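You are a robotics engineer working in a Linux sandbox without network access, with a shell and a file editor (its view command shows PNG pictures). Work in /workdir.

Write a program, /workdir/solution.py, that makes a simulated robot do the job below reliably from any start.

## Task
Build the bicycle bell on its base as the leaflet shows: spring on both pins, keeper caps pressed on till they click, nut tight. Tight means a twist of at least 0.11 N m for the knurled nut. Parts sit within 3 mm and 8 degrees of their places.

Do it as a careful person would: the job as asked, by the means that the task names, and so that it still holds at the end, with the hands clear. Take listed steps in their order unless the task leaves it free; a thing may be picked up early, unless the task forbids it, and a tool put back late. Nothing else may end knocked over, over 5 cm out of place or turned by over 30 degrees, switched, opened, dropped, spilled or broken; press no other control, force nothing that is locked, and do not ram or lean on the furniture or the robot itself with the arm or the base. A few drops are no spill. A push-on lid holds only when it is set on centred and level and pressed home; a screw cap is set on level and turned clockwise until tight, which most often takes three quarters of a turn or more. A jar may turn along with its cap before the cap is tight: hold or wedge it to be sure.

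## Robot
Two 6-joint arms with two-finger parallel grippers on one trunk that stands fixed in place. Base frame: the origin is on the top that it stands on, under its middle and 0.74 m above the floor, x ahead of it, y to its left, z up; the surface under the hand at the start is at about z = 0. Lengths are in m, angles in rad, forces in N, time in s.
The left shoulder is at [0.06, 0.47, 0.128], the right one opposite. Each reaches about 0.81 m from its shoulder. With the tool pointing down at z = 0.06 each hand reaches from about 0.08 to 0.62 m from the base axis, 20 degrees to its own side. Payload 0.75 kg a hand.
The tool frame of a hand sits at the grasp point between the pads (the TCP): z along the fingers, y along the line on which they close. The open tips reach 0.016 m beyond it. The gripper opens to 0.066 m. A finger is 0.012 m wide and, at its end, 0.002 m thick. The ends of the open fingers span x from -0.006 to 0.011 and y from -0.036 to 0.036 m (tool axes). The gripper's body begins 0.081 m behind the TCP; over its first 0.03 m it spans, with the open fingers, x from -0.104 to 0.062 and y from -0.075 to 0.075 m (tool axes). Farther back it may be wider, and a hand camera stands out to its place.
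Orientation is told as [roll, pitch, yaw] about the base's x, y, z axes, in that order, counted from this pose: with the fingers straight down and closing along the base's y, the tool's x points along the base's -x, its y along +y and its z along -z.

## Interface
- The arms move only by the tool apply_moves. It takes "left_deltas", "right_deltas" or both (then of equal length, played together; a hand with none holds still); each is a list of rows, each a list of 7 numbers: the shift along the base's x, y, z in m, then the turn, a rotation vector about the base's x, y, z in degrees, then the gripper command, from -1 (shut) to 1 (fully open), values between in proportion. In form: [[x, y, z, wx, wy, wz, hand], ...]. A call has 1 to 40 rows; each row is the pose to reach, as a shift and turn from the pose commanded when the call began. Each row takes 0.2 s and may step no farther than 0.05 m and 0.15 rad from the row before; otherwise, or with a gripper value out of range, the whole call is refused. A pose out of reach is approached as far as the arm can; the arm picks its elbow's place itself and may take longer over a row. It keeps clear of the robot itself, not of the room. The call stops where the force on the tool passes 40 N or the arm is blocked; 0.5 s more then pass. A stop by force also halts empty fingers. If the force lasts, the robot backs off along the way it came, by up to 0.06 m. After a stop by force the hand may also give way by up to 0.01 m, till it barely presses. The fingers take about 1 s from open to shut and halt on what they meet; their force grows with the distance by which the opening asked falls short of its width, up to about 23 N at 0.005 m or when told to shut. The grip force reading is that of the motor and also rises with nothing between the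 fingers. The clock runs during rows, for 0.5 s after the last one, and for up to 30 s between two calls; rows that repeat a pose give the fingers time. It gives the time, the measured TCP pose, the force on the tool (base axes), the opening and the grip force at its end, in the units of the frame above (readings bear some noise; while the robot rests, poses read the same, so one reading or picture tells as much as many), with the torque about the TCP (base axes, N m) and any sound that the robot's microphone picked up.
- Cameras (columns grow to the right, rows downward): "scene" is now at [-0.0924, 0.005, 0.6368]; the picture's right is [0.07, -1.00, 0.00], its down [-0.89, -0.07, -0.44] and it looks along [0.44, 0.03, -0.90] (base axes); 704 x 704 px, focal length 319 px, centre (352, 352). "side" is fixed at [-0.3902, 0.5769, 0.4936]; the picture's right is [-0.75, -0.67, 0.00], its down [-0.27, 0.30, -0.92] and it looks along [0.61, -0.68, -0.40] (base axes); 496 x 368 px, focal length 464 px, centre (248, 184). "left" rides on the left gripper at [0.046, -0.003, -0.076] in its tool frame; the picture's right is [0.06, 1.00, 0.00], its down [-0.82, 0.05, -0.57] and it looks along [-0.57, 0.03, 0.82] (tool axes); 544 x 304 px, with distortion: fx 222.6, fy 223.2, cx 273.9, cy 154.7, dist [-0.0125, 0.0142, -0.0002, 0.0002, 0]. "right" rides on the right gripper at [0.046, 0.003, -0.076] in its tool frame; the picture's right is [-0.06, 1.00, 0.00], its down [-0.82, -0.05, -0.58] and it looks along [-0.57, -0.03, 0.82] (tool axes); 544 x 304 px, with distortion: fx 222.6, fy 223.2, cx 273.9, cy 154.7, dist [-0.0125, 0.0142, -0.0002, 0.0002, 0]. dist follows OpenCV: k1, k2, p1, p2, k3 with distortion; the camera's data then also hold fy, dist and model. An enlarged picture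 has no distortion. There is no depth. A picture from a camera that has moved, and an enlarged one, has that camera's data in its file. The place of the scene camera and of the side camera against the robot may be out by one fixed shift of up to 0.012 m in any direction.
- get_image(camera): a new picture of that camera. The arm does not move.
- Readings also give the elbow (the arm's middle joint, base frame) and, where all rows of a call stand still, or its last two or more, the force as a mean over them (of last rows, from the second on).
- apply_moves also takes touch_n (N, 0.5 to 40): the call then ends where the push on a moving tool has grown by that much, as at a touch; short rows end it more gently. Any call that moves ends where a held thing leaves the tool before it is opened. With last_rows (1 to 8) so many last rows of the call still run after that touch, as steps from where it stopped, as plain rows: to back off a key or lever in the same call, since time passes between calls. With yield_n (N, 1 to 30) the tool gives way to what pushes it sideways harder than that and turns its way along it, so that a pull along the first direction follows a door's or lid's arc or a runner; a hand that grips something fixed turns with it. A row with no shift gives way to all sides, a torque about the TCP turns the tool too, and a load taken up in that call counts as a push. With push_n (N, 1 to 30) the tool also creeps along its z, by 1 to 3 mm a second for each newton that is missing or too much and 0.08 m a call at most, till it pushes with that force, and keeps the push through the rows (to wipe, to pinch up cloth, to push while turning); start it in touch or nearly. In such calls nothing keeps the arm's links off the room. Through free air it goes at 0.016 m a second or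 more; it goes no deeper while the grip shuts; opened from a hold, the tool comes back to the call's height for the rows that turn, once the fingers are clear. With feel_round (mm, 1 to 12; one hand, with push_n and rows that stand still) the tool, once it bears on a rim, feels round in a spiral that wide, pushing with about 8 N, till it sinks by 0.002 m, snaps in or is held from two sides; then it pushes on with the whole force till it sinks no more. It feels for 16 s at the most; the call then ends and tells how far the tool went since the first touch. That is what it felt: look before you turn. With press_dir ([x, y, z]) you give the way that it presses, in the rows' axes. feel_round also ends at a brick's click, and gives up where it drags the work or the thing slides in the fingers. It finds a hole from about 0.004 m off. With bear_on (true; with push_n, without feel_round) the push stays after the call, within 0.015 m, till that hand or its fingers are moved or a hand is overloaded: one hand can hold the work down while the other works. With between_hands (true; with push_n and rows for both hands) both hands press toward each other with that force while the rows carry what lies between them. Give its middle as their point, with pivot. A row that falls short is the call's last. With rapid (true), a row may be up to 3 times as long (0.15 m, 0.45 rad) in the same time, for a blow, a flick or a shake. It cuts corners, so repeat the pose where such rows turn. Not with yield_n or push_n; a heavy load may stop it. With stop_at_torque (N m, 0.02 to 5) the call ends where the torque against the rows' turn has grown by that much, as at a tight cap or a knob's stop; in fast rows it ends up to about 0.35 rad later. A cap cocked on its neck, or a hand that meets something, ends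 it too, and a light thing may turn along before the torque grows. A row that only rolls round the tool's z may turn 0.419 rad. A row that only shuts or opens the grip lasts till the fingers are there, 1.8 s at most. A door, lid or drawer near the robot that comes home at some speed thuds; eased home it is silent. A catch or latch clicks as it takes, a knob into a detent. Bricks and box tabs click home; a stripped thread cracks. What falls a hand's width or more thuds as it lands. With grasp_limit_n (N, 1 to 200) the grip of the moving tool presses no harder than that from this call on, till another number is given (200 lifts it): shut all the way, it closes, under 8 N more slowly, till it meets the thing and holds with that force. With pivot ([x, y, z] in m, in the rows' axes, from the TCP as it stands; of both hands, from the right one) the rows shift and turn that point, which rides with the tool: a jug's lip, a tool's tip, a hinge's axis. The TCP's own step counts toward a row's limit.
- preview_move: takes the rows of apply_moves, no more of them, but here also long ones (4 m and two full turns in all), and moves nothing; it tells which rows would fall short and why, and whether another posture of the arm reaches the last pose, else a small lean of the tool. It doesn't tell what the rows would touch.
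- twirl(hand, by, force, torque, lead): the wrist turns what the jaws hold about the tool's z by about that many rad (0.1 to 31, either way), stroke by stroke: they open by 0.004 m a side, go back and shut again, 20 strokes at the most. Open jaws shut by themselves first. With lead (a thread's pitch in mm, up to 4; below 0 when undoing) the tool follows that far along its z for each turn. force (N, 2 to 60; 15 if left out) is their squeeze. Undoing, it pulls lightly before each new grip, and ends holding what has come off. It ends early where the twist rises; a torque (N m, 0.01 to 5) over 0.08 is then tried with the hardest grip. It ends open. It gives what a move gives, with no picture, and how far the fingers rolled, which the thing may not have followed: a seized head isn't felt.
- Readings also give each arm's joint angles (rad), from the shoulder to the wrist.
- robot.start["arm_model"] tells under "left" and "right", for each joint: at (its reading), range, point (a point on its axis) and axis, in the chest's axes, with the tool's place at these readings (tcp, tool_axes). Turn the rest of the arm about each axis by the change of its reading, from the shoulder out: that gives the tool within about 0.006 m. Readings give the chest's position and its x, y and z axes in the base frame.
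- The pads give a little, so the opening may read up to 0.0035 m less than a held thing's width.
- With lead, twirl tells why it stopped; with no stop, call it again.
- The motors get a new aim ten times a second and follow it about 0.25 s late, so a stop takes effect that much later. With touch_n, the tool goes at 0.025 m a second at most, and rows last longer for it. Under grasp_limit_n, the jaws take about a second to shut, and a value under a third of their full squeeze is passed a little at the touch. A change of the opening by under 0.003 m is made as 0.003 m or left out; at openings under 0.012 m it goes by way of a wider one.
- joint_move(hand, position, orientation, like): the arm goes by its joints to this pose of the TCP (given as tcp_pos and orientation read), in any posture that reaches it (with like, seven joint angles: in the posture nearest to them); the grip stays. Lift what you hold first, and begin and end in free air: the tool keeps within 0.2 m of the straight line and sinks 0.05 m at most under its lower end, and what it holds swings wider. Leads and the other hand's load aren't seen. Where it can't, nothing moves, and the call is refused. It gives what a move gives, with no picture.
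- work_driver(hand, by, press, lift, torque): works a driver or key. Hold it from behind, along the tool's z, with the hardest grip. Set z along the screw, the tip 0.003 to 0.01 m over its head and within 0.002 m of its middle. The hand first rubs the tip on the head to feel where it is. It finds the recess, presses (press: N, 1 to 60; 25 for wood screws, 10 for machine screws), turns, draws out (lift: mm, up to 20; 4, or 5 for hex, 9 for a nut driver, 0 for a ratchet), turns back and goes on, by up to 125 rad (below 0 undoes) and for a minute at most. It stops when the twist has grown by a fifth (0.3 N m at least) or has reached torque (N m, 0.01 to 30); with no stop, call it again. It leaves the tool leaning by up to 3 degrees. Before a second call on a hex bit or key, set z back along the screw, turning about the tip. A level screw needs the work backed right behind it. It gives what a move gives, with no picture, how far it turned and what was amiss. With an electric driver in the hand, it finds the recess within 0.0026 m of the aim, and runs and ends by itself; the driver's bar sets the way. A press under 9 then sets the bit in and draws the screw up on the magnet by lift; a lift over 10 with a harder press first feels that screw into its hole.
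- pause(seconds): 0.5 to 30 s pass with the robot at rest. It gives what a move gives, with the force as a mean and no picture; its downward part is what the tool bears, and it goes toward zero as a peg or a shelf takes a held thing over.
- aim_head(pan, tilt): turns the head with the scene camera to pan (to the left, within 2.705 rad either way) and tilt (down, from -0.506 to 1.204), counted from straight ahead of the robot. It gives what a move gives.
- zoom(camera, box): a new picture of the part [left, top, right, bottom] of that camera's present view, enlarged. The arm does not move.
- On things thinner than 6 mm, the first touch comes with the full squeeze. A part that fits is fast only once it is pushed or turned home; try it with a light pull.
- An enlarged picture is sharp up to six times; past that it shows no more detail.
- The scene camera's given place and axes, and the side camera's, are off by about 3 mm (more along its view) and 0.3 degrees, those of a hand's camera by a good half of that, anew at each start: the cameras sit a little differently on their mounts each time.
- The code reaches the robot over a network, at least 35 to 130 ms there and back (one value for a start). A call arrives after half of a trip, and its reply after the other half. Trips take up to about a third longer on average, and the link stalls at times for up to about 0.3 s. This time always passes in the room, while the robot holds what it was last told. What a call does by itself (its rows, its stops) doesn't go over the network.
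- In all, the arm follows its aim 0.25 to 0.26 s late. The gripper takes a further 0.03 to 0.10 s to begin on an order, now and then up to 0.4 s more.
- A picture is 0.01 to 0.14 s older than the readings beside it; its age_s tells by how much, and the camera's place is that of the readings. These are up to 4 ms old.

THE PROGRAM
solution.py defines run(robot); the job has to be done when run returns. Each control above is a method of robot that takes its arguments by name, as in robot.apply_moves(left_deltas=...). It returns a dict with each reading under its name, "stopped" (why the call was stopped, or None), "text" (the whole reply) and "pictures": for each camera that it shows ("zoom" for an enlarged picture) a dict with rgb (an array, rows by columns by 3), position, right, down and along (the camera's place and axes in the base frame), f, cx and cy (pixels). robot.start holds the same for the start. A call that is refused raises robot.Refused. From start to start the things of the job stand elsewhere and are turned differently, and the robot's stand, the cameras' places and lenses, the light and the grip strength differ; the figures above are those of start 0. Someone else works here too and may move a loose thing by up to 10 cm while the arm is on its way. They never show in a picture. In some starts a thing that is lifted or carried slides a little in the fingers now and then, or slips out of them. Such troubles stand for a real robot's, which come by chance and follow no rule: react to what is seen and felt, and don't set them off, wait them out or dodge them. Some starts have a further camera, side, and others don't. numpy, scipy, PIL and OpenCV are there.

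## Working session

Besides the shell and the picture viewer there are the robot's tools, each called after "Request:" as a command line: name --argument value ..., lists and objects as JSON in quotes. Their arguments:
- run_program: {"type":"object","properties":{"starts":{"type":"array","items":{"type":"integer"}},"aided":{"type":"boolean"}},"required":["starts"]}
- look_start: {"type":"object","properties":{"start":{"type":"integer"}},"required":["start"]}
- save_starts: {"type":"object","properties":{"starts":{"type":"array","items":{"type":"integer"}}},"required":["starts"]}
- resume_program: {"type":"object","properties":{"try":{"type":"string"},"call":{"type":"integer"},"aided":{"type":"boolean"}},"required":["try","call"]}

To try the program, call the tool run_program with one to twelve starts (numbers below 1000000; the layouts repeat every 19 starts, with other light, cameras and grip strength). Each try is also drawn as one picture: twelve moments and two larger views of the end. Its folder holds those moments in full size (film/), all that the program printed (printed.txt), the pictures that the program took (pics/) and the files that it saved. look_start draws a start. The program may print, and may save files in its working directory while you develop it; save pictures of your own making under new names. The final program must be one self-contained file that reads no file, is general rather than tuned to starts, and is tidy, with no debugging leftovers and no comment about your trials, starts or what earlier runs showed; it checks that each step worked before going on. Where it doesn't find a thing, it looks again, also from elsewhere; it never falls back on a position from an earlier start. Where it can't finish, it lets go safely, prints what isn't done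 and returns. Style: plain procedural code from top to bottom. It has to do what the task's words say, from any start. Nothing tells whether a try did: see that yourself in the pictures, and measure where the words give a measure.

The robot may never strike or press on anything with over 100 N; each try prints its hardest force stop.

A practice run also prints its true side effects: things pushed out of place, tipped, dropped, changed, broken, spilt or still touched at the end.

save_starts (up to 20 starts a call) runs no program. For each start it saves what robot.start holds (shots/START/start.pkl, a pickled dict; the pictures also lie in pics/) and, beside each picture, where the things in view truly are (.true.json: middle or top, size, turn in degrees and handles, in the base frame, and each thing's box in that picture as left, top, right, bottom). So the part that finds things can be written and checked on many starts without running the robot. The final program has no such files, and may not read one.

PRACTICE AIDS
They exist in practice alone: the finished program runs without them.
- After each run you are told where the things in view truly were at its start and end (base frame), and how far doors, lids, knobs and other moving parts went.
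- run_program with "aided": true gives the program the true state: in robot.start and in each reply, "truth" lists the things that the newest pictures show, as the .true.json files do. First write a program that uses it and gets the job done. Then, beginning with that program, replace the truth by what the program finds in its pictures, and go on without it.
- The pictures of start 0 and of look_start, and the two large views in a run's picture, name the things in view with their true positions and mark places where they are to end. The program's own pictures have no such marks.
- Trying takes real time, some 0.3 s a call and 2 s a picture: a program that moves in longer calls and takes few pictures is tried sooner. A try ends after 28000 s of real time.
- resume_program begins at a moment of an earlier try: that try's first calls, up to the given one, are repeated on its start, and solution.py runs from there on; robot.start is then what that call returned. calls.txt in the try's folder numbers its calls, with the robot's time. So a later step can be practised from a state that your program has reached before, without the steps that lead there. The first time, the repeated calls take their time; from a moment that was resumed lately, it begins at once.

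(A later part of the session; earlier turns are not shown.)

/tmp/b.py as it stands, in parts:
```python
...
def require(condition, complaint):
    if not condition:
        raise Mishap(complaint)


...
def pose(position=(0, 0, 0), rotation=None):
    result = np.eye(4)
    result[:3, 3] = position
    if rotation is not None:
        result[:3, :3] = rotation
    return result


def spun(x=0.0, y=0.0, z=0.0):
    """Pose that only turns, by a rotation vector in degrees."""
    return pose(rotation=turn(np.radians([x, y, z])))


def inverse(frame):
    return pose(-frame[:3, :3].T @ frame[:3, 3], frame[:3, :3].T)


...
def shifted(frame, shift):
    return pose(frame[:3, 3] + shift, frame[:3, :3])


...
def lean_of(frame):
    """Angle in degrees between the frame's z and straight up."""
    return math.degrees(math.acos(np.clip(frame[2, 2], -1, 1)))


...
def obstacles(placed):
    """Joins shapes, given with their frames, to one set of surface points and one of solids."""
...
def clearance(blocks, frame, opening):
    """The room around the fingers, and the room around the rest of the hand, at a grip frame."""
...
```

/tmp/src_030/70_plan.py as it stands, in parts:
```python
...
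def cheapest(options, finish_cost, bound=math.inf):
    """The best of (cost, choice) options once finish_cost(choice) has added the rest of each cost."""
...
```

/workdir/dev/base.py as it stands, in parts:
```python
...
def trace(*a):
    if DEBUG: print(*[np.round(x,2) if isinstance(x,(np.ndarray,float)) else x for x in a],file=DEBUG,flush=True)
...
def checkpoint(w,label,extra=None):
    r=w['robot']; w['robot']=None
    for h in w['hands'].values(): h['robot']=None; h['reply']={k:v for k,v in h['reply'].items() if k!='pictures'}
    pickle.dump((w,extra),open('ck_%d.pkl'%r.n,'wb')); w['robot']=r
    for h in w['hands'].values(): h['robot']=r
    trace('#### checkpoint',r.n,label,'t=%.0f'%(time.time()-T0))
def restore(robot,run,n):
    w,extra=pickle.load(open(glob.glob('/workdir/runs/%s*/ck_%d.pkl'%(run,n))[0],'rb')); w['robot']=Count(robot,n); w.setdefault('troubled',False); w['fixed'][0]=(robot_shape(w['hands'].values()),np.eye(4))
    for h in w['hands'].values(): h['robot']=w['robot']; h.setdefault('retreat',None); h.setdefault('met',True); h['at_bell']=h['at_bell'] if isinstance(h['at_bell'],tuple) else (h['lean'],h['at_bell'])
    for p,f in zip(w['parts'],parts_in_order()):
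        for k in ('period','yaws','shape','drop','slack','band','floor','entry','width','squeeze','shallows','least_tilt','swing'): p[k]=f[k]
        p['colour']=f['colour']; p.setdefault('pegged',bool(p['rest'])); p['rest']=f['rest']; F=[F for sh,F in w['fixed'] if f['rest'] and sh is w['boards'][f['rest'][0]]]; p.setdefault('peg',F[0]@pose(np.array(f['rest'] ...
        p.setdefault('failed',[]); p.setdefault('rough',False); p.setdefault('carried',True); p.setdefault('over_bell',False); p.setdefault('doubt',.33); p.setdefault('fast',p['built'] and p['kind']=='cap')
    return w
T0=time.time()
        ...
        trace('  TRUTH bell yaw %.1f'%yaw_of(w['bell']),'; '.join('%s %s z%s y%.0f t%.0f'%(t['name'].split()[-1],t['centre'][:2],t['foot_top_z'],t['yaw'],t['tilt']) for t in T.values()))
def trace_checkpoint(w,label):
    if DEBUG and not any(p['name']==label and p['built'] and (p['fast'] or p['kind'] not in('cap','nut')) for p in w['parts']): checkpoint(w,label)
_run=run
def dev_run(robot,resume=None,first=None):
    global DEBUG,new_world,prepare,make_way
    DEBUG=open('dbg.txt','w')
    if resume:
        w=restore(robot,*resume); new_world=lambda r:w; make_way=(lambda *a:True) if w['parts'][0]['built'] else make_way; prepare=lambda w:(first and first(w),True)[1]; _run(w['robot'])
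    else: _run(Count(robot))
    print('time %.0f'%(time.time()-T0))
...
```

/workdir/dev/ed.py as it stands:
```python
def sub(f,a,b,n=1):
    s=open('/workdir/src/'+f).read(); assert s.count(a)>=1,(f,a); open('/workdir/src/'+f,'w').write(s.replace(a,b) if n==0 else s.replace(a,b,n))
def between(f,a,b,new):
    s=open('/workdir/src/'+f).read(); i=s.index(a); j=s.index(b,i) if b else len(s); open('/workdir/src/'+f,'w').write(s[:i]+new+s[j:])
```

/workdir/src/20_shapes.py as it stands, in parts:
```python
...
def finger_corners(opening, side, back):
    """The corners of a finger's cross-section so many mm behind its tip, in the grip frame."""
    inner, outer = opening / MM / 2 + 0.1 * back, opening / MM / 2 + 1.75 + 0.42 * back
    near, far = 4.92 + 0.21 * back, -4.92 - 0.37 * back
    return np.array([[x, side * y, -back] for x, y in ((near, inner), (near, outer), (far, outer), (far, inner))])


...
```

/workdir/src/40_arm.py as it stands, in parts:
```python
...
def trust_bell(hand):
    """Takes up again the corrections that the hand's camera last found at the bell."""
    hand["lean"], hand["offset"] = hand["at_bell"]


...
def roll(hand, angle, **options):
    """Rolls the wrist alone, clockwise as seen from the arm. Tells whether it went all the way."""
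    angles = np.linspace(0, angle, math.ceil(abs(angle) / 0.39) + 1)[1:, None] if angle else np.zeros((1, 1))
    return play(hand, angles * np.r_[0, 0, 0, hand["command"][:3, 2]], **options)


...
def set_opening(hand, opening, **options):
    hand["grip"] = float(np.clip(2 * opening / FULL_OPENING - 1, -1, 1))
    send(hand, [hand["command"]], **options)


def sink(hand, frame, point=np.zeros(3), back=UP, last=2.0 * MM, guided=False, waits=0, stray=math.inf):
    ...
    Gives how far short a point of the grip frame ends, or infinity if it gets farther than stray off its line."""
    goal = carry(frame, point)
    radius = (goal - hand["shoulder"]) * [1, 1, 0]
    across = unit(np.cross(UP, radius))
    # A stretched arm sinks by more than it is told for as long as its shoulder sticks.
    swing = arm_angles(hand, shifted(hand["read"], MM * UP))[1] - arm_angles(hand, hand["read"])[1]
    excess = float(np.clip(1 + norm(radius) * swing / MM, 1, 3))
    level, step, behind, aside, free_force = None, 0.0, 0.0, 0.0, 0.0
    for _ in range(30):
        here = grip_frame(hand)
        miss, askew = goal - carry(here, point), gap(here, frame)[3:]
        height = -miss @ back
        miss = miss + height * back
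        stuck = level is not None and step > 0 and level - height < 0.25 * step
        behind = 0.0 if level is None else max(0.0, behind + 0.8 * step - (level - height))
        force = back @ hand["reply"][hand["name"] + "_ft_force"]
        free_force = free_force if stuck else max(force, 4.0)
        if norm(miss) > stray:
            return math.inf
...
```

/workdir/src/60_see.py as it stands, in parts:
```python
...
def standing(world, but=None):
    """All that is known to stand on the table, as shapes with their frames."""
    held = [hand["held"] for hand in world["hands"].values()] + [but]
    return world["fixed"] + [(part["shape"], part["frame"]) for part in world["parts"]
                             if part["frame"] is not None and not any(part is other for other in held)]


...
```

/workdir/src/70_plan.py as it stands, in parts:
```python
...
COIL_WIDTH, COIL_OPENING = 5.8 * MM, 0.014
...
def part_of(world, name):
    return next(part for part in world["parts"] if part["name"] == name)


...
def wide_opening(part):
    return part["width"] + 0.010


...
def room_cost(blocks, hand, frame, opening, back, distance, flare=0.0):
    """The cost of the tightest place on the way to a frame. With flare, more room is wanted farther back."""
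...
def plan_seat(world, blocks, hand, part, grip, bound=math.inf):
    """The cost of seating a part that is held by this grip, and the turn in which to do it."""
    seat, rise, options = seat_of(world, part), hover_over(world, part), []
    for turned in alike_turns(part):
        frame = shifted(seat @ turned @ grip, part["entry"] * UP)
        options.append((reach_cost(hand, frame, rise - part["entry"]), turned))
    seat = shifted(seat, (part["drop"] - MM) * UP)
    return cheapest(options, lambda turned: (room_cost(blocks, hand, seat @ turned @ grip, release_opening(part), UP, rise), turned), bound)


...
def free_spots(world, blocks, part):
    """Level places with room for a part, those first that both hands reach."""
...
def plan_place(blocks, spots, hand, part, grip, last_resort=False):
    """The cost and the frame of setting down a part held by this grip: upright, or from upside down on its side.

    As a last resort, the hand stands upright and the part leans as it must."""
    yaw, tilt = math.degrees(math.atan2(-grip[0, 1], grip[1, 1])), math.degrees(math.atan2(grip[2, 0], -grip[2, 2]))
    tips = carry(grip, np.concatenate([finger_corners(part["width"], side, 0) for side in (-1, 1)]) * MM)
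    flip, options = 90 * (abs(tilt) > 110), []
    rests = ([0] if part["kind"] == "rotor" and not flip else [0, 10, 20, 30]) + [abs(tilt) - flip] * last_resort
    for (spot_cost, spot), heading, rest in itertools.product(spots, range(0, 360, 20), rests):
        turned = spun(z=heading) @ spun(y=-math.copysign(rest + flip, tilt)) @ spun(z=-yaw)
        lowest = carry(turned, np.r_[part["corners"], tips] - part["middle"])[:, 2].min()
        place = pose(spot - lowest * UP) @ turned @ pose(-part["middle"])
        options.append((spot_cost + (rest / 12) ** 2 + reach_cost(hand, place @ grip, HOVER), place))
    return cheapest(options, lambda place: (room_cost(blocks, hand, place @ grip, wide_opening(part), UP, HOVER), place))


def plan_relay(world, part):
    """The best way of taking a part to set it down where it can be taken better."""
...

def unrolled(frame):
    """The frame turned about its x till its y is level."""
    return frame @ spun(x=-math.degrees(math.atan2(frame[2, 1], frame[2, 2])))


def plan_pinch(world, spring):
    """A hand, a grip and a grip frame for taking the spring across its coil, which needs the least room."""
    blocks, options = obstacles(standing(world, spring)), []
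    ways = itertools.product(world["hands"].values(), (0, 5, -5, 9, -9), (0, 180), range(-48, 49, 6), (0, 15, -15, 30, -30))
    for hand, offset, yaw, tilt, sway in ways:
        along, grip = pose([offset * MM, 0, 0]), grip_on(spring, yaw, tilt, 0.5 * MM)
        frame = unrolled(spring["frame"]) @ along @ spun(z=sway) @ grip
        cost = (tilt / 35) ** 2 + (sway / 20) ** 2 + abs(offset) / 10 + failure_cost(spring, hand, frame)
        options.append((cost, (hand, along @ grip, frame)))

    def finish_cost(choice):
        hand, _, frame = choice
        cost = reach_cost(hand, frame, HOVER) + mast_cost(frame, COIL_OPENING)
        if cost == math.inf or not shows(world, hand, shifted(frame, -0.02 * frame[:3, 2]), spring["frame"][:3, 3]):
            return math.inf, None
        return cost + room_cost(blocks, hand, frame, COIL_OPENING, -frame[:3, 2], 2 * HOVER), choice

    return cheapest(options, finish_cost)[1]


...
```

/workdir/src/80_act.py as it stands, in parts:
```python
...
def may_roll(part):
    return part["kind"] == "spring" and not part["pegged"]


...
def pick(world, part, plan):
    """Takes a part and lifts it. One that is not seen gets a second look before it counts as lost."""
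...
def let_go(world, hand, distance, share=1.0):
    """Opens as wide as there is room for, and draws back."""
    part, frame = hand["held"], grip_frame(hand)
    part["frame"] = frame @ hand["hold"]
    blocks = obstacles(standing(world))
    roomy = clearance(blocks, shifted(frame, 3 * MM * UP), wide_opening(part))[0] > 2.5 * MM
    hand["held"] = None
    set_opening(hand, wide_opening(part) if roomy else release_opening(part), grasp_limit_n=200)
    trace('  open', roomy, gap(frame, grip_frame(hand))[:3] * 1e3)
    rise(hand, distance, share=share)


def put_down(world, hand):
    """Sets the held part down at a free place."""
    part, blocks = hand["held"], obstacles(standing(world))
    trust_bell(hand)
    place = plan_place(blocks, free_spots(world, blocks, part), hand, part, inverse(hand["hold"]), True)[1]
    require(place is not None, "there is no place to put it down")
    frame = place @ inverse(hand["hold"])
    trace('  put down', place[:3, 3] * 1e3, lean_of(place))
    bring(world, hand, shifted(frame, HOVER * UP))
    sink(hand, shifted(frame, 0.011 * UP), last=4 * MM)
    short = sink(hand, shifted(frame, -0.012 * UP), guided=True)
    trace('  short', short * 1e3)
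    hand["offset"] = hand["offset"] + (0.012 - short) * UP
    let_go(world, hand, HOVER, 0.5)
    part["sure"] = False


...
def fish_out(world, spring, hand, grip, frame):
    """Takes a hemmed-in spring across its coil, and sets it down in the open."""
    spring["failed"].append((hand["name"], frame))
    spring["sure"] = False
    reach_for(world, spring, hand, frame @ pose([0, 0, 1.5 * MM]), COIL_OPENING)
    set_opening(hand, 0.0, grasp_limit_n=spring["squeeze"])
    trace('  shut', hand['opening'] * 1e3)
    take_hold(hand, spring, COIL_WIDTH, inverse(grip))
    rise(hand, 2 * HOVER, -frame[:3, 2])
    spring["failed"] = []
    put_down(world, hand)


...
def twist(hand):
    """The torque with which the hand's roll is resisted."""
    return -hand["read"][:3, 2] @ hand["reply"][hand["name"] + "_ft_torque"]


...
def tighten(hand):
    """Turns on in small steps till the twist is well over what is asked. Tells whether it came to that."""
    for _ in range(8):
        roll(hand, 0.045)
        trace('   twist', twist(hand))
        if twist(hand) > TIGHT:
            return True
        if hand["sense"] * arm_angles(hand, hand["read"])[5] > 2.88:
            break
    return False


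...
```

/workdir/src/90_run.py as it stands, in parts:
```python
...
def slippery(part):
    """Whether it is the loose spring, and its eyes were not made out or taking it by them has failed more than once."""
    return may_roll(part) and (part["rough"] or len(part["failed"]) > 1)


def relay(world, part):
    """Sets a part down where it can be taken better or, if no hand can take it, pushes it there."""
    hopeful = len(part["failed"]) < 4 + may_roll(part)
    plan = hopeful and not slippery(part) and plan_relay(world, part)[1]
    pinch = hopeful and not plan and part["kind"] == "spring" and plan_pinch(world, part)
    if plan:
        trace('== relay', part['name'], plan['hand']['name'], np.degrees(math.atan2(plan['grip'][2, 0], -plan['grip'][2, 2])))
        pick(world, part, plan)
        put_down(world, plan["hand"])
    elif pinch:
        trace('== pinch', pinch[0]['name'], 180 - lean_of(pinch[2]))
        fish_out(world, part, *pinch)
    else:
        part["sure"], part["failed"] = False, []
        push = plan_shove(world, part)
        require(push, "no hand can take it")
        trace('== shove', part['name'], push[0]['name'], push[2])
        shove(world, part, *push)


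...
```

```bash
cd /workdir; for r in 100 101 103 104 105 106 108 109 110 111; do echo "--- $r: $(grep -a "twist\|torque grew\|straddle\|left the tool" runs/043_start$r/dbg.txt | sed -e 's/.*REPLY stopped in row \([0-9]*\).*torque grew.*/T\1/' -e 's/.*REPLY.*left the tool.*/LEFT/' -e 's/^MISHAP.*//' -e 's/.*straddle.*/|/' -e 's/ *twist//' | tr '\n' ' ')"; done; sed -n 1385,1470p runs/043_start104/dbg.txt | grep -v "\[v" | cut -c1-140
```

```text
--- 100: LEFT  LEFT  | | | | | | | T14  0.24 
--- 101: | | | | | | | T14  0.23 
--- 103: | | | | | | | T14  0.18 
--- 104: LEFT  | | | | | | | T14 LEFT  | T2  -0.16  -0.1  -0.03  -0.09  -0.08  -0.04  -0.05 LEFT  | T2  0.1  -0.13  -0.08  -0.08  -0.07  -0.06  -0.03  -0.01 | T2  0.02  0.01  -0.03  0.03  -0.02  0.02  0.01  -0.0 | T2 LEFT  | T2  -0.12  -0.12  -0.1  -0.08  -0.05  -0.04  0.02  0.04 | T2  0.08  -0.1  -0.11  -0.11  -0.04  -0.07  -0.03  -0.19 | T2  0.01  0.01  0.03  -0.01  -0.01  -0.01  -0.01  -0.0 | T2  0.17  0.21 
--- 105: | | | | | | | T14  0.18 
--- 106: | | | | | | | T14  0.07  0.15  0.24 
--- 108: | | | | | | | T14 LEFT  | T2  -0.01  -0.04  0.05  0.07  0.09  0.09  0.11  0.14 | T3  0.14  0.2 
--- 109: | | | | | | | T14  0.15  0.22 
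--- 110: LEFT  | | | | | | | T14  0.2 
--- 111: | | | | | | | T14  0.12  0.22 
   rise [-5.95  2.94 35.31] [ 0.78 -0.15 -0.06] [-0.5, 0.1, -5.2]
   rise [-8.65  2.91 48.21] [ 0.66 -0.17 -0.  ] [0.3, -0.5, -4.2]
#### checkpoint 1080 nut t=971
  travel right 4 [42. 60. 18.] [42. 18.]
  fixed 0.54 [-0.17 -0.15  0.61 -0.03  0.01  0.  ] [-0.45 -0.88  3.27] [ 3.43 -0.65 -0.45]
  fixed 0.7 [-0.11  0.05 -0.39  0.    0.    0.  ] [-0.28 -0.78  2.66] [ 3.43 -0.67 -0.45]
  straddle [ 1.53  0.29 40.61 -1.13  0.47 -0.  ]
   sink 8.6 [-0.58  0.25 -6.29] [ 1.06 -0.39 -0.91] F3
   sink 4.0 [-0.56  0.51 -3.08] [ 0.87 -0.32 -0.9 ] F3
   sink 3.1 [0.85 0.31 1.61] [ 1.06 -0.39 -0.91] F2
  fixed 0.66 [ 0.09  0.05 -0.63  0.01  0.01 -0.  ] [-0.17 -0.82  3.05] [ 3.43 -0.67 -0.45]
  fixed 0.76 [ 0.08  0.08  0.21  0.   -0.    0.  ] [-0.27 -0.86  3.69] [ 3.42 -0.67 -0.45]
   sink 3.4 [-0.03 -0.72 -6.39] [ 0.5  -0.47  0.02] F3
   sink 2.2 [-0.82 -0.43 -6.19] [ 0.3  -0.4   0.03] F1
   sink 2.2 [ 0.01 -0.21 -3.29] [ 0.43 -0.38  0.03] F2
   sink 2.0 [-0.07  0.07 -1.59] [ 0.3  -0.4   0.03] F2
   sink 1.6 [-0.14 -0.05 -0.18] [ 0.23 -0.31  0.04] F1
  REPLY stopped in row 2 (right hand): the torque grew by the amount asked; the commanded pose is now the measured one stopped in row 2 (rig
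   twist 0.1
   twist -0.13
   twist -0.08
   twist -0.08
   twist -0.07
   twist -0.06
   twist -0.03
   twist -0.01
  part nut 0.41 [ 0.02 -0.7  -1.68  0.17  0.29 -0.01]
  part nut 0.41 [-0.16 -0.73 -2.12  0.24  0.19 -0.02]
  fixed 0.62 [ 0.17 -0.    0.25  0.01  0.    0.  ] [-0.36 -0.94  3.48] [ 3.42 -0.67 -0.45]
  fixed 0.78 [-0.09 -0.04 -0.13  0.    0.   -0.  ] [-0.53 -0.93  3.23] [ 3.41 -0.66 -0.45]
  straddle [ 1.38  0.53  5.46 -0.09 -0.04  0.  ]
  REPLY stopped in row 2 (right hand): the torque grew by the amount asked; the commanded pose is now the measured one stopped in row 2 (rig
   twist 0.02
   twist 0.01
   twist -0.03
   twist 0.03
   twist -0.02
   twist 0.02
   twist 0.01
   twist -0.0
  part nut 0.42 [ 0.06 -0.42 -1.54  0.06  0.45 -0.03]
  part nut 0.44 [ 0.2  -0.39 -1.8   0.3  -0.77 -0.6 ]
  fixed 0.6 [-0.17  0.03  0.11 -0.   -0.    0.  ] [-0.44 -0.89  3.36] [ 3.41 -0.66 -0.45]
  fixed 0.79 [ 0.17  0.11 -0.28  0.    0.    0.  ] [-0.28 -0.92  3.25] [ 3.41 -0.67 -0.45]
  straddle [ 1.12 -0.13  5.12 -0.19  0.07  0.  ]
  REPLY stopped in row 2 (right hand): the torque grew by the amount asked; the commanded pose is now the measured one stopped in row 2 (rig
  REPLY stopped in row 1 (right hand): the held thing left the tool; the commanded pose is now the measured one stopped in row 1 (right hand
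MISHAP nut stopped in row 1 (right hand): the held thing left the tool; the commanded pose is now the measured one
   rise [-2.5   4.    6.39] [0.61 0.32 0.18] [0.0, 0.6, -4.6]
   rise [-3.1   2.41 12.19] [0.62 0.31 0.29] [0.3, 0.1, -4.0]
   rise [-5.61  2.31 22.59] [0.61 0.32 0.41] [0.3, 0.1, -5.4]
   rise [-11.11   5.96  41.3 ] [0.74 0.32 0.52] [1.1, -0.6, -4.5]
   rise [-12.72   5.81  49.39] [0.57 0.35 0.52] [-0.8, -1.0, -4.2]
#### checkpoint 1135 nut t=1009
  travel right 4 [40. 60. 17.] [40. 17.]
  fixed 0.53 [-0.25 -0.14  0.52 -0.02  0.   -0.  ] [-0.45 -1.02  3.53] [ 3.41 -0.66 -0.45]
  fixed 0.7 [-0.15 -0.18 -0.39  0.    0.    0.  ] [-0.21 -0.91  3.02] [ 3.41 -0.68 -0.45]
  straddle [ 1.6   1.13 37.16 -1.3   0.66 -0.  ]
   sink 7.4 [ 0.34  0.85 -6.16] [ 1.34 -0.72 -0.58] F2
   sink 4.0 [-0.04  0.79 -3.15] [ 1.14 -0.65 -0.62] F2
   sink 3.1 [-0.17 -0.53  1.26] [ 1.07 -0.37 -0.49] F2
  fixed 0.74 [ 0.1   0.21 -0.66  0.    0.01 -0.  ] [-0.06 -0.72  3.41] [ 3.41 -0.68 -0.45]
  fixed 0.77 [ 0.31 -0.08  0.62 -0.    0.   -0.  ] [-0.17 -0.93  4.07] [ 3.4  -0.68 -0.45]
   sink 3.4 [ 0.3  -1.11 -6.27] [ 0.49 -0.08 -0.08] F1
   sink 2.2 [ 0.47  0.03 -4.46] [ 0.41  0.02 -0.07] F3
   sink 2.0 [ 0.1   0.63 -4.06] [ 0.25  0.04 -0.06] F2
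   sink 2.0 [ 0.34  0.52 -1.55] [ 0.13  0.01 -0.  ] F2
   sink 1.6 [-0.1   0.44 -1.35] [0.06 0.1  0.01] F3
   sink 1.4 [ 0.3   0.53 -0.15] [0.06 0.1  0.01] F2
  REPLY stopped in row 2 (right hand): the torque grew by the amount asked; the commanded pose is now the measured one stopped in row 2 (rig
```

```bash
cd /workdir; cat > /tmp/e1.py <<'EOF'
exec(open('/workdir/dev/ed.py').read())
sub('80_act.py','''    for _ in range(8):
        roll(hand, 0.045)
''','''    for _ in range(30):
        roll(hand, 0.045 if twist(hand) > 0.03 else 0.08)
''')
EOF
python /tmp/e1.py; cat > solution.py <<'EOF'
exec(open('/workdir/dev/base.py').read())
def run(robot): dev_run(robot, resume=('043_start102', 135))
EOF
```

```text
(no output)
```

Request:
resume_program --try "043_start102" --call 135 --aided true

```text
start 102: the program ran to its end; ended at 1752 s after 1213 calls; force stops 0; side effects: none; picture: runs/044_start102/film.png
truly, at the start (base frame, m): thumb lever middle [0.114, 0.264, 0.032], turned -81.0 degrees; return spring middle [0.137, 0.169, 0.025], turned -81.0 degrees; step gear middle [0.026, 0.257, 0.027], turned -81.0 degrees; bell rotor middle [0.104, -0.004, 0.013], turned 136.0 degrees; striker ring middle [0.148, -0.084, 0.025], turned -90.0 degrees; striker ring middle [0.148, -0.139, 0.025], turned -90.0 degrees; bell dome middle [0.242, -0.298, 0.018], turned -157.0 degrees; knurled nut middle [0.131, -0.299, 0.007], turned 143.0 degrees; dome board middle [0.203, -0.153, 0.013], turned -90.0 degrees; leaflet middle [0.425, 0.22, 0.133], turned -80.0 degrees; gear board middle [0.084, 0.211, 0.016], turned -81.0 degrees
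truly, at the end (base frame, m): thumb lever middle [0.161, 0.121, 0.087], turned -91.0 degrees; return spring middle [0.312, -0.002, 0.003], turned -102.0 degrees; step gear middle [0.026, 0.257, 0.027], turned -81.0 degrees; bell rotor middle [0.104, -0.004, 0.013], turned 136.0 degrees; striker ring middle [0.148, -0.084, 0.025], turned -90.0 degrees; striker ring middle [0.148, -0.139, 0.025], turned -90.0 degrees; bell dome middle [0.242, -0.298, 0.018], turned -157.0 degrees; keeper cap middle [0.148, -0.189, 0.024], turned -90.0 degrees; keeper cap middle [0.149, -0.234, 0.024], turned -90.0 degrees; knurled nut middle [0.131, -0.299, 0.007], turned 143.0 degrees; leaflet middle [0.425, 0.22, 0.133], turned -80.0 degrees; stock pack middle [0.572, -0.47, 0.03], turned -98.0 degrees; gear board middle [0.084, 0.211, 0.016], turned -81.0 degrees; dome board middle [0.203, -0.153, 0.013], turned -90.0 degrees
Trouble with the spring: the base was not seen
Trouble with the spring: it was not at its place
Trouble with the spring: it lies otherwise than it seemed
Trouble with the spring: the fingers missed it
Trouble with the spring: stopped in row 2 (right hand): the held thing left the tool; the commanded pose is now the measured one
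Trouble with the spring: stopped in row 1 (right hand): the held thing left the tool; the commanded pose is now the measured one
Trouble with the spring: it lies otherwise than it seemed
Trouble with the spring: it was not at its place
Trouble with the spring: the fingers missed it
Trouble with the spring: the fingers missed it
Not done: spring, gear, rotor, first ring, second ring, first cap, second cap, dome, nut
time 1109
```

```bash
cd /workdir; grep -a "MISHAP\|== \|identify \|####\|REPLY\|coil\|shut\|put down" runs/044_start102/dbg.txt | cut -c1-150 | head -150
```

```text
#### checkpoint 135 spring t=68
  identify spring scene [142. 161.  17.] 89 0.02 | true [189.  74.  84.] 90
  identify spring scene [141. 168.  17.] 90 0.03 | true [189.  74.  84.] 90
  identify spring scene [ 559. -471.    8.] 71 0.38 | true [189.  74.  84.] 90
  identify spring left [193.  70.  82.] 0 0.41 | true [189.  74.  84.] 90
  identify spring left [158.  56.  85.] 78 0.08 | true [189.  74.  84.] 90
  identify spring left [160. 127.  85.] 88 0.02 | true [189.  74.  84.] 90
  identify spring left [132. 170.  17.] 0 0.0 | true [189.  74.  84.] 90
  identify spring right [166. 105.  82.] 50 0.14 | true [189.  74.  84.] 90
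  identify spring right [131.  -0.   9.] 58 0.01 | true [189.  74.  84.] 90
  identify spring right [152. 103.  88.] 82 0.02 | true [189.  74.  84.] 90
  identify spring left [138. 159.  17.] 1 0.02 | true [189.  74.  84.] 90
  identify spring left [193.  71.  83.] 80 0.67 | true [189.  74.  84.] 90
  identify spring left [193.  71.  82.] 0 0.41 | true [189.  74.  84.] 90
  identify spring left [192.  73.  83.] 84 0.77 | true [189.  74.  84.] 90
== pinch left 11.4
  [v33 coil]
  coil 0.41 [ 8.42 -9.75 -0.  ]
MISHAP spring the base was not seen
#### checkpoint 213 spring t=167
== centre left 0.0
  identify spring left [191.  72.  84.] 87 0.58 | true [189.  74.  84.] 90
== pinch left 3.53
  [v47 coil]
  coil 0.8 [ 0.02 -0.12  0.  ]
  [v49 coil]
  coil 0.8 [-0.01 -0.39  0.  ]
  [v50 coil]
  coil 0.73 [ 0.1  -0.33  0.  ]
  shut 5.7
  put down [260.     0.     2.93] 0.0
#### checkpoint 307 spring t=224
  identify spring left [261.   2.   3.] 90 0.84 | true [260.   2.   3.] 90
== pinch right 12.0
  [v54 coil]
  coil 0.85 [-0.15 -0.87  0.  ]
  [v55 coil]
  coil 0.81 [ 0.92 -0.04  0.  ]
  [v56 coil]
  coil 0.78 [0.73 0.35 0.  ]
  shut 6.0
  put down [260.     0.     2.93] 0.0
#### checkpoint 372 spring t=265
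  identify spring right [267.   3.   3.] 89 0.81 | true [266.   3.   3.] 90
== pinch right 6.0
  [v60 coil]
  coil 0.81 [ 0.56 -0.03  0.  ]
  [v61 coil]
  coil 0.8 [-0.95 -0.03  0.  ]
  [v62 coil]
  coil 0.79 [-0.27 -0.16  0.  ]
  shut 5.8
  put down [320.     0.     2.93] 0.0
#### checkpoint 442 spring t=303
  identify spring right [322.   1.   3.] 89 0.72 | true [319.   4.   3.] 90
== pinch right 6.0
  [v66 coil]
  coil 0.8 [-1.27 -0.42 -0.  ]
  [v67 coil]
  coil 0.8 [ 0.45  0.17 -0.  ]
  [v68 coil]
  coil 0.77 [-0.1   0.23 -0.  ]
  shut 5.7
  put down [320.     0.     2.93] 0.0
#### checkpoint 500 spring t=336
  identify spring right [324.   1.   3.] 86 0.66 | true [320.   4.   3.] 90
== relay spring right 72.0
MISHAP spring it was not at its place
#### checkpoint 508 spring t=349
  identify spring left [320.  -0.   3.] 77 0.6 | true [320.   4.   3.] 90
== relay spring right 66.0
MISHAP spring it lies otherwise than it seemed
#### checkpoint 533 spring t=381
== pinch right 6.07
  [v79 coil]
  coil 0.8 [ 1.54  0.81 -0.  ]
  [v80 coil]
  coil 0.78 [-0.11  0.02 -0.  ]
  [v81 coil]
  coil 0.76 [-0.07 -0.24 -0.  ]
  shut 5.7
  put down [320.     0.     2.93] 0.0
#### checkpoint 585 spring t=413
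  identify spring left [319.  -1.   3.] 88 0.71 | true [318.   3.   3.] 90
== pinch right 6.0
  [v85 coil]
  coil 0.81 [ 0.71 -0.8  -0.  ]
  [v86 coil]
  coil 0.79 [ 0.65  1.02 -0.  ]
  [v87 coil]
  coil 0.74 [-0.21 -0.3  -0.  ]
  shut 5.7
  put down [320.     0.     2.93] 0.0
#### checkpoint 645 spring t=456
  identify spring left [319.  -1.   3.] 88 0.69 | true [318.   3.   3.] 90
== pinch right 6.0
  [v91 coil]
  coil 0.81 [ 2.    0.32 -0.  ]
  [v92 coil]
  coil 0.78 [ 0.15 -0.02  0.  ]
  [v93 coil]
  coil 0.76 [-0.18 -0.05  0.  ]
  shut 5.7
  put down [320.     0.     2.93] 0.0
#### checkpoint 706 spring t=499
  identify spring left [321.   1.   3.] 78 0.81 | true [320.   5.   3.] 90
== relay spring right 66.0
  shut 0.0 2.33 [-2.3  -1.88  2.64]
MISHAP spring the fingers missed it
#### checkpoint 748 spring t=534
  identify spring left [316.  -6.   3.] 86 0.72 | true [317.  -1.   3.] 90
== relay spring right 72.0
  shut 38.5 0.41 [ 0.38 -0.34 -0.44]
  REPLY stopped in row 2 (right hand): the held thing left the tool; the commanded pose is now the measured one stopped in row 2 (right hand): the hel
MISHAP spring stopped in row 2 (right hand): the held thing left the tool; the commanded pose is now the measured one
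#### checkpoint 788 spring t=570
  identify spring scene [138. 166.  25.] 3 0.02 | true [316.  -3.   3.] 90
  identify spring scene [317.  -3.   3.] 90 0.7 | true [316.  -3.   3.] 90
  identify spring scene [141. 168.  17.] 49 0.02 | true [316.  -3.   3.] 90
  identify spring scene [ 559. -496.    5.] 15 0.43 | true [316.  -3.   3.] 90
  identify spring left [169.  60.  92.] 19 0.01 | true [316.  -3.   3.] 90
  identify spring left [199. 107.  85.] 54 0.01 | true [316.  -3.   3.] 90
  identify spring left [162.  57.  83.] 17 0.03 | true [316.  -3.   3.] 90
  identify spring left [316.  -7.   3.] 82 0.63 | true [316.  -3.   3.] 90
== pinch left 0.0
  [v121 coil]
  coil 0.75 [ 1.13  1.02 -0.  ]
  [v122 coil]
  coil 0.75 [-0.14 -0.15  0.  ]
  [v123 coil]
  coil 0.76 [-0.69 -0.71  0.  ]
  shut 5.7
  put down [320.     0.     2.93] 0.0
#### checkpoint 869 spring t=660
  identify spring left [321.   2.   3.] 86 0.94 | true [318.   4.   3.] 90
== relay spring right 72.0
  REPLY stopped in row 1 (right hand): the held thing left the tool; the commanded pose is now the measured one stopped in row 1 (right hand): the hel
MISHAP spring stopped in row 1 (right hand): the held thing left the tool; the commanded pose is now the measured one
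#### checkpoint 902 spring t=694
  identify spring left [320.   9.   3.] 76 1.0 | true [319.  14.   3.] 90
== relay spring right 66.0
MISHAP spring it lies otherwise than it seemed
#### checkpoint 912 spring t=724
== pinch right 11.99
  [v135 coil]
  coil 0.84 [0.68 1.36 0.  ]
  [v136 coil]
  coil 0.79 [-0.44 -0.12  0.  ]
  [v137 coil]
  coil 0.76 [-0.04  0.47  0.  ]
```

```bash
cd /workdir; grep -ah "identify spring" runs/0[34]*/dbg.txt | grep -a "| true" | sed 's/.*| true//' | awk '{print}' | sort | uniq -c | awk '{print $NF, $(NF-1)}' | sort -n | uniq -c | head -40; grep -n "def spring_shape" -A16 src/20_shapes.py; grep -n "def finger_corners" -A30 src/20_shapes.py; grep -n "def clearance" -B22 -A16 src/50_clear.py
```

```text
      4 0 17.]
      4 0 25.]
      1 0 61.]
      1 29 9.]
      1 46 84.]
      1 90 17.]
     14 90 3.]
      1 90 84.]
      2 135 17.]
      1 177 82.]
      1 180 17.]
      3 180 3.]
85:def spring_shape():
86-    shape = new_shape(0.4)
87-    for x in (-SPRING_EYE, SPRING_EYE):
88-        add_circle(shape, x, 0, 3.2, 0.4)
89-        add_circle(shape, x, 0, 2.25, 0.4)
90-        add_solid(shape, np.r_[round_points(x, 0, 3.2, -0.4, 12), round_points(x, 0, 3.2, 0.4, 12)])
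91-    add_tube(shape, 3.03, -11, 11, 0)
92-    return dict(finish(shape), step=1.8)
93-
94-
95-def gear_shape():
96-    shape = new_shape(0.5)
97-    outline = teeth(11.53, 13.17)
98-    for z in (4.0, 8.5):
99-        for here, there in zip(outline, np.roll(outline, -1, 0)):
100-            add_line(shape, [*here, z], [*there, z])
101-    add_circle(shape, 0, 0, 2.2, 8.5)
167:def finger_corners(opening, side, back):
168-    """The corners of a finger's cross-section so many mm behind its tip, in the grip frame."""
169-    inner, outer = opening / MM / 2 + 0.1 * back, opening / MM / 2 + 1.75 + 0.42 * back
170-    near, far = 4.92 + 0.21 * back, -4.92 - 0.37 * back
171-    return np.array([[x, side * y, -back] for x, y in ((near, inner), (near, outer), (far, outer), (far, inner))])
172-
173-
174-def fingers_shape(opening):
175-    """Both fingers in the grip frame: the tool's axes, with the origin midway between the tips."""
176-    shape = new_shape(0.7)
177-    for side in (-1, 1):
178-        tip, middle = finger_corners(opening, side, 0), finger_corners(opening, side, 26)
179-        for index in range(4):
180-            add_line(shape, tip[index], tip[index - 1])
181-            add_line(shape, tip[index], middle[index])
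182-        add_solid(shape, np.r_[tip, finger_corners(opening, side, 70)])
183-    return finish(shape)
184-
185-
186-
187-BOARD_TOP = 14 * MM
188-
189-
190-def board_shape(pegs, marks):
191-    """A board with its pegs (x, y, radius, top) and the four places that stand out on it."""
192-    shape = new_shape(3.0)
193-    add_prism(shape, box(-105, 105, -95, 95), 0, BOARD_TOP / MM, posts=False)
194-    shape["solids"][-1]["flat"] = True
195-    for x, y, radius, top in pegs:
196-        add_lathe(shape, x, y, [(radius, BOARD_TOP / MM), (radius, top)])
197-    shape["marks"] = np.array(marks) * MM
21-        add_prism(shape, box(x - 220, x, y - 75, y + 75), 0, 80)
22-    return finish(shape)
23-
24-
25-def obstacles(placed):
26-    """Joins shapes, given with their frames, to one set of surface points and one of solids."""
27-    points, planes = [], []
28-    for shape, frame in placed:
29-        for solid in shape["solids"]:
30-            points.append(carry(frame, solid["skin"]))
31-            normals = solid["planes"][:, :3] @ frame[:3, :3].T
32-            planes.append(np.c_[normals, solid["planes"][:, 3] - normals @ frame[:3, 3]])
33-    starts = np.cumsum([0] + [len(item) for item in planes[:-1]])
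34-    return dict(points=np.concatenate(points), planes=np.concatenate(planes), starts=starts)
35-
36-
37-def room_for(blocks, points):
38-    """For each point, its distance from the nearest solid or from the table, rather too small than too large."""
39-    beyond = points @ blocks["planes"][:, :3].T + blocks["planes"][:, 3]
40-    return np.minimum(np.maximum.reduceat(beyond, blocks["starts"], axis=1).min(1), points[:, 2])
41-
42-
43:def clearance(blocks, frame, opening):
44-    """The room around the fingers, and the room around the rest of the hand, at a grip frame."""
45-    local = carry(inverse(frame), blocks["points"])
46-    local = np.r_[local[np.linalg.norm(local + 0.1 * UP, axis=1) < 0.2], [[0, 0, 1]]]
47-    x, y, back = local[:, 0], np.abs(local[:, 1]) - opening / 2, -local[:, 2]
48-    near, far, outer = (np.interp(back, [-0.01, 0.04, 0.056], np.array(sizes) * MM)
49-                        for sizes in ([2.8, 13.3, 24], [1.2, 19.7, 31], [-2.4, 18.6, 27]))
50-    finger = np.maximum.reduce([-back, back - 0.09, 0.1 * back - y, 0.92 * (y - outer), 0.98 * (x - near), 0.94 * (-x - far)])
51-    body = np.linalg.norm(np.maximum(BODY[:, :1] - local, local - BODY[:, 1:]).clip(0), axis=2)
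52-    tips = np.r_[finger_corners(opening, -1, 0), finger_corners(opening, 1, 0)] * MM
53-    room = room_for(blocks, carry(frame, np.r_[tips, BODY_CORNERS]))
54-    return min(finger.min(), room[:8].min()), min(body.min(), room[8:].min())
55-
56-
57-def arm_clearance(blocks, hand, angles):
58-    _, elbow, wrist = arm_pose(hand, angles)
59-    return room_for(blocks, np.linspace(wrist, elbow, 6)).min() - ARM_RADIUS
```

```bash
cd /workdir; grep -n "wide_opening\|release_opening\|slippery\|plan_place" src/*.py dev/*.py | cut -c1-170
```

```text
src/70_plan.py:30:def wide_opening(part):
src/70_plan.py:34:def release_opening(part):
src/70_plan.py:129:            options.append((cost, (turned, wide_opening(part))))
src/70_plan.py:131:                options.append((cost + 0.9, (turned, release_opening(part))))
src/70_plan.py:142:    return cheapest(options, lambda turned: (room_cost(blocks, hand, seat @ turned @ grip, release_opening(part), UP, rise), turned), bound)
src/70_plan.py:215:def plan_place(blocks, spots, hand, part, grip, last_resort=False):
src/70_plan.py:228:    return cheapest(options, lambda place: (room_cost(blocks, hand, place @ grip, wide_opening(part), UP, HOVER), place))
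src/70_plan.py:240:        return pick_cost + (plan_place(others, spots, hand, part, grip)[0] if plan else 0), plan
src/80_act.py:292:    roomy = clearance(blocks, shifted(frame, 3 * MM * UP), wide_opening(part))[0] > 2.5 * MM
src/80_act.py:294:    set_opening(hand, wide_opening(part) if roomy else release_opening(part), grasp_limit_n=200)
src/80_act.py:303:    place = plan_place(blocks, free_spots(world, blocks, part), hand, part, inverse(hand["hold"]), True)[1]
src/80_act.py:536:    set_opening(hand, wide_opening(rotor))
src/80_act.py:548:    set_opening(hand, wide_opening(rotor))
src/90_run.py:178:def slippery(part):
src/90_run.py:186:    plan = hopeful and not slippery(part) and plan_relay(world, part)[1]
src/90_run.py:222:    plan = None if slippery(part) else plan_direct(world, part)[1]
dev/drop.py:31:                B=obstacles(standing(w,p)); F=plan_place(B,free_spots(w,B,p),q[0],p,q[1],True)[1]; s+=' PINCH%.0f%s'%(180-lean_of(q[2]),'' if F is not None
dev/drop.py:35:        B=obstacles(standing(w,p)); F0=F=plan_place(B,free_spots(w,B,p),pl['hand'],p,pl['grip'])[1]
dev/plan.py:26:            B=obstacles(standing(w,p)); F0=F=plan_place(B,free_spots(w,B,p),pl['hand'],p,pl['grip'])[1]
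dev/safety_030.py:1355:def wide_opening(part):
dev/safety_030.py:1359:def release_opening(part):
dev/safety_030.py:1459:            options.append((cost, (turned, wide_opening(part))))
dev/safety_030.py:1461:                options.append((cost + 0.9, (turned, release_opening(part))))
dev/safety_030.py:1472:    return cheapest(options, lambda turned: (room_cost(blocks, hand, seat @ turned @ grip, release_opening(part), UP, rise), turned), bound)
dev/safety_030.py:1533:def plan_place(blocks, spots, hand, part, grip):
dev/safety_030.py:1543:    return cheapest(options, lambda place: (room_cost(blocks, hand, place @ grip, wide_opening(part), UP, HOVER), place))
dev/safety_030.py:1555:        return pick_cost + (plan_place(others, spots, hand, part, grip)[0] if plan else 0), plan
dev/safety_030.py:1827:    roomy = clearance(blocks, shifted(frame, 3 * MM * UP), wide_opening(part))[0] > 2.5 * MM
dev/safety_030.py:1829:    set_opening(hand, wide_opening(part) if roomy else release_opening(part), grasp_limit_n=200)
dev/safety_030.py:1837:    place = plan_place(blocks, free_spots(world, blocks, part), hand, part, inverse(hand["hold"]))[1]
dev/safety_030.py:2005:        set_opening(hand, wide_opening(part))
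dev/safety_030.py:2016:        set_opening(hand, wide_opening(part))
dev/safety_034.py:1481:def wide_opening(part):
dev/safety_034.py:1485:def release_opening(part):
dev/safety_034.py:1576:            options.append((cost, (turned, wide_opening(part))))
dev/safety_034.py:1578:                options.append((cost + 0.9, (turned, release_opening(part))))
dev/safety_034.py:1589:    return cheapest(options, lambda turned: (room_cost(blocks, hand, seat @ turned @ grip, release_opening(part), UP, rise), turned), bound)
dev/safety_034.py:1652:def plan_place(blocks, spots, hand, part, grip):
dev/safety_034.py:1663:    return cheapest(options, lambda place: (room_cost(blocks, hand, place @ grip, wide_opening(part), UP, HOVER), place))
dev/safety_034.py:1675:        return pick_cost + (plan_place(others, spots, hand, part, grip)[0] if plan else 0), plan
dev/safety_034.py:1965:    roomy = clearance(blocks, shifted(frame, 3 * MM * UP), wide_opening(part))[0] > 2.5 * MM
dev/safety_034.py:1967:    set_opening(hand, wide_opening(part) if roomy else release_opening(part), grasp_limit_n=200)
dev/safety_034.py:1975:    place = plan_place(blocks, free_spots(world, blocks, part), hand, part, inverse(hand["hold"]))[1]
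dev/safety_034.py:2145:        set_opening(hand, wide_opening(part))
dev/safety_034.py:2156:        set_opening(hand, wide_opening(part))
```

```bash
cd /workdir; cat > /tmp/e1.py <<'EOF'
exec(open('/workdir/dev/ed.py').read())
sub('70_plan.py','''def wide_opening(part):
    return part["width"] + 0.010


def release_opening(part):
    return max(part["width"] + 0.005, 0.0125)
''','''def wide_opening(span):
    return span + 0.010


def tight_opening(span):
    return max(span + 0.005, 0.0125)
''')
sub('70_plan.py','''(turned, wide_opening(part))''','''(turned, wide_opening(part["width"]))''')
sub('70_plan.py','''(turned, release_opening(part))''','''(turned, tight_opening(part["width"]))''')
sub('70_plan.py','''    seat = shifted(seat, (part["drop"] - MM) * UP)
    return cheapest(options, lambda turned: (room_cost(blocks, hand, seat @ turned @ grip, release_opening(part), UP, rise), turned), bound)''',
'''    seat, opening = shifted(seat, (part["drop"] - MM) * UP), tight_opening(part["width"])
    return cheapest(options, lambda turned: (room_cost(blocks, hand, seat @ turned @ grip, opening, UP, rise), turned), bound)''')
sub('70_plan.py','def plan_place(blocks, spots, hand, part, grip, last_resort=False):','def plan_place(blocks, spots, hand, part, grip, span, last_resort=False):')
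sub('70_plan.py','''finger_corners(part["width"], side, 0) for side in (-1, 1)]) * MM)
    flip''','''finger_corners(wide_opening(span), side, 0) for side in (-1, 1)]) * MM)
    flip''')
sub('70_plan.py','place @ grip, wide_opening(part), UP','place @ grip, wide_opening(span), UP')
sub('70_plan.py','plan_place(others, spots, hand, part, grip)[0]','plan_place(others, spots, hand, part, grip, part["width"])[0]')
between('70_plan.py','def unrolled(','def plan_pinch','''def roll_of(frame):
    """By how many degrees a frame is turned about its x from where its y is level."""
    return math.degrees(math.atan2(frame[2, 1], frame[2, 2]))


''')
sub('70_plan.py','''unrolled(spring["frame"]) @ along''','''unrolled @ along''')
sub('70_plan.py','''    ways = itertools.product(world["hands"].values(), (0, 5''','''    unrolled = spring["frame"] @ spun(x=-roll_of(spring["frame"]))
    ways = itertools.product(world["hands"].values(), (0, 5''')
sub('80_act.py','''    blocks = obstacles(standing(world))
    roomy = clearance(blocks, shifted(frame, 3 * MM * UP), wide_opening(part))[0] > 2.5 * MM
    hand["held"] = None
    set_opening(hand, wide_opening(part) if roomy else release_opening(part), grasp_limit_n=200)''','''    roomy = clearance(obstacles(standing(world)), shifted(frame, 3 * MM * UP), wide_opening(hand["span"]))[0] > 2.5 * MM
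    hand["held"] = None
    set_opening(hand, (wide_opening if roomy else tight_opening)(hand["span"]), grasp_limit_n=200)''')
between('80_act.py','def put_down(','''    trace('  put down''','''def put_down(world, hand, rolls=(0,)):
    """Sets the held part down at a free place, rolled back by the first of these angles that leaves room for the hand."""
    part, blocks = hand["held"], obstacles(standing(world))
    trust_bell(hand)
    spots, place = free_spots(world, blocks, part), None
    for angle in rolls:
        if place is None:
            grip = inverse(hand["hold"] @ spun(x=angle))
            place = plan_place(blocks, spots, hand, part, grip, hand["span"], True)[1]
    require(place is not None, "there is no place to put it down")
    frame = place @ grip
''')
sub('80_act.py','''    """Takes a hemmed-in spring across its coil, and sets it down in the open."""''','''    """Takes the spring across its coil, and sets it down in the open with its eyes as level as can be."""''')
sub('80_act.py','''    spring["failed"] = []
    put_down(world, hand)''','''    spring["failed"] = []
    put_down(world, hand, [np.clip(roll_of(spring["frame"]), -most, most) for most in (50, 40, 30, 0)])''')
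sub('80_act.py','wide_opening(rotor)','wide_opening(rotor["width"])',0)
between('90_run.py','def slippery(','''    else:
        part["sure"], part["failed"] = False, []''','''def awkward(part):
    """Whether it is the loose spring, and its eyes stand on edge, were not made out or have twice failed to hold."""
    return may_roll(part) and (lean_of(part["frame"]) > 65 or part["rough"] or len(part["failed"]) > 1)


def relay(world, part):
    """Sets a part down where it can be taken better or, if no hand can take it, pushes it there."""
    hopeful = len(part["failed"]) < 4 + may_roll(part)
    plan = hopeful and plan_relay(world, part)[1]
    pinch = hopeful and part["kind"] == "spring" and (awkward(part) or not plan) and plan_pinch(world, part)
    if pinch:
        trace('== pinch', pinch[0]['name'], 180 - lean_of(pinch[2]))
        fish_out(world, part, *pinch)
    elif plan:
        trace('== relay', part['name'], plan['hand']['name'], np.degrees(math.atan2(plan['grip'][2, 0], -plan['grip'][2, 2])))
        pick(world, part, plan)
        put_down(world, plan["hand"])
''')
sub('90_run.py','slippery(part)','awkward(part)')
EOF
python /tmp/e1.py; sed -i "s/p,pl\['grip'\])\[1\]/p,pl['grip'],p['width'])[1]/; s/q\[0\],p,q\[1\],True)/q[0],p,q[1],COIL_WIDTH,True)/" dev/drop.py dev/plan.py
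python - <<'EOF'
s=open('/workdir/dev/base.py').read()
s=s.replace("def trace_checkpoint(w,label):\n","class Until(BaseException): pass\nUNTIL=[None]\ndef trace_checkpoint(w,label):\n    if label==UNTIL[0]: checkpoint(w,label); raise Until()\n")
s=s.replace("def dev_run(robot,resume=None,first=None):\n","def dev_run(robot,resume=None,first=None,until=None):\n    UNTIL[0]=until\n    try: _dev_run(robot,resume,first)\n    except Until: print('stopped before',until,'time %.0f'%(time.time()-T0))\ndef _dev_run(robot,resume=None,first=None):\n")
open('/workdir/dev/base.py','w').write(s)
EOF
cat > /tmp/t5.py <<'EOF'
exec(open('/workdir/dev/base.py').read())
class R: pass
w=restore(R(),'044_start102',372)
p=part_of(w,'spring'); print(p['frame'][:3,3],lean_of(p['frame']))
for roll in (90,45,-45):
    p['frame']=pose([.267,.003,.003])@spun(z=-100)@spun(x=roll); p['failed']=[]
    t=time.time(); h,g,F=plan_pinch(w,p); h['held']=p; B=obstacles(standing(w)); S=free_spots(w,B,p)
    for most in (50,40,30,0):
        grip=inverse(inverse(g)@spun(x=np.clip(roll_of(p['frame']),-most,most)))
        c,place=plan_place(B,S,h,p,grip,COIL_WIDTH,True)
        if place is not None: print(roll,most,c,place[:3,3]*1e3,'hand lean',180-lean_of(place@grip),'spring lean',lean_of(place@grip@inverse(F)@p['frame']),'%.1fs'%(time.time()-t)); break
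    h['held']=None
EOF
python /tmp/t5.py; cat > solution.py <<'EOF'
exec(open('/workdir/dev/base.py').read())
def run(robot): dev_run(robot, resume=('044_start102', 307), until='gear')
EOF
```

```text
Traceback (most recent call last):
  File "/tmp/t5.py", line 3, in <module>
    w=restore(R(),'044_start102',372)
  File "<string>", line 41, in restore
  File "<string>", line 29, in __init__
AttributeError: 'R' object has no attribute 'start'
```

```bash
cd /workdir; sed -i 's/class R: pass/class R: start={}; Refused=Exception/' /tmp/t5.py; python /tmp/t5.py
```

```text
[0.261 0.001 0.003] 0.6324745510128058
90 50 2.6530499522804725 [200.    -80.     22.935] hand lean 50.0 spring lean 40.00000000000001 2.3s
45 50 1.8912388122656887 [260.      0.      8.521] hand lean 45.0 spring lean 0.0 2.1s
-45 50 2.4251308756628385 [200.    -80.     22.521] hand lean 45.0 spring lean 0.0 2.1s
```

Request:
resume_program --try "044_start102" --call 307 --aided true

```text
start 102: the program ran to its end; ended at 774 s after 299 calls; force stops 0; side effects: none; picture: runs/045_start102/film.png
truly, at the start (base frame, m): thumb lever middle [0.114, 0.264, 0.032], turned -81.0 degrees; return spring middle [0.137, 0.169, 0.025], turned -81.0 degrees; step gear middle [0.026, 0.257, 0.027], turned -81.0 degrees; bell rotor middle [0.104, -0.004, 0.013], turned 136.0 degrees; striker ring middle [0.148, -0.084, 0.025], turned -90.0 degrees; striker ring middle [0.148, -0.139, 0.025], turned -90.0 degrees; bell dome middle [0.242, -0.298, 0.018], turned -157.0 degrees; knurled nut middle [0.131, -0.299, 0.007], turned 143.0 degrees; dome board middle [0.203, -0.153, 0.013], turned -90.0 degrees; leaflet middle [0.425, 0.22, 0.133], turned -80.0 degrees; gear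 board middle [0.084, 0.211, 0.016], turned -81.0 degrees
truly, at the end (base frame, m): thumb lever middle [0.161, 0.12, 0.087], turned -90.0 degrees; return spring middle [0.151, 0.089, 0.081], turned 86.0 degrees; step gear middle [0.026, 0.257, 0.027], turned -81.0 degrees; bell rotor middle [0.104, -0.004, 0.013], turned 136.0 degrees; striker ring middle [0.148, -0.088, 0.025], turned -90.0 degrees; striker ring middle [0.148, -0.143, 0.025], turned -90.0 degrees; bell dome middle [0.242, -0.303, 0.018], turned -158.0 degrees; knurled nut middle [0.131, -0.299, 0.007], turned 143.0 degrees; gear board middle [0.084, 0.211, 0.016], turned -81.0 degrees; dome board middle [0.203, -0.158, 0.013], turned -90.0 degrees; leaflet middle [0.425, 0.22, 0.133], turned -80.0 degrees; stock pack middle [0.572, -0.47, 0.03], turned -98.0 degrees
Trouble with the spring: it lies otherwise than it seemed
Trouble with the spring: the fingers missed it
Trouble with the spring: the fingers missed it
Trouble with the spring: it lies otherwise than it seemed
stopped before gear time 421
```

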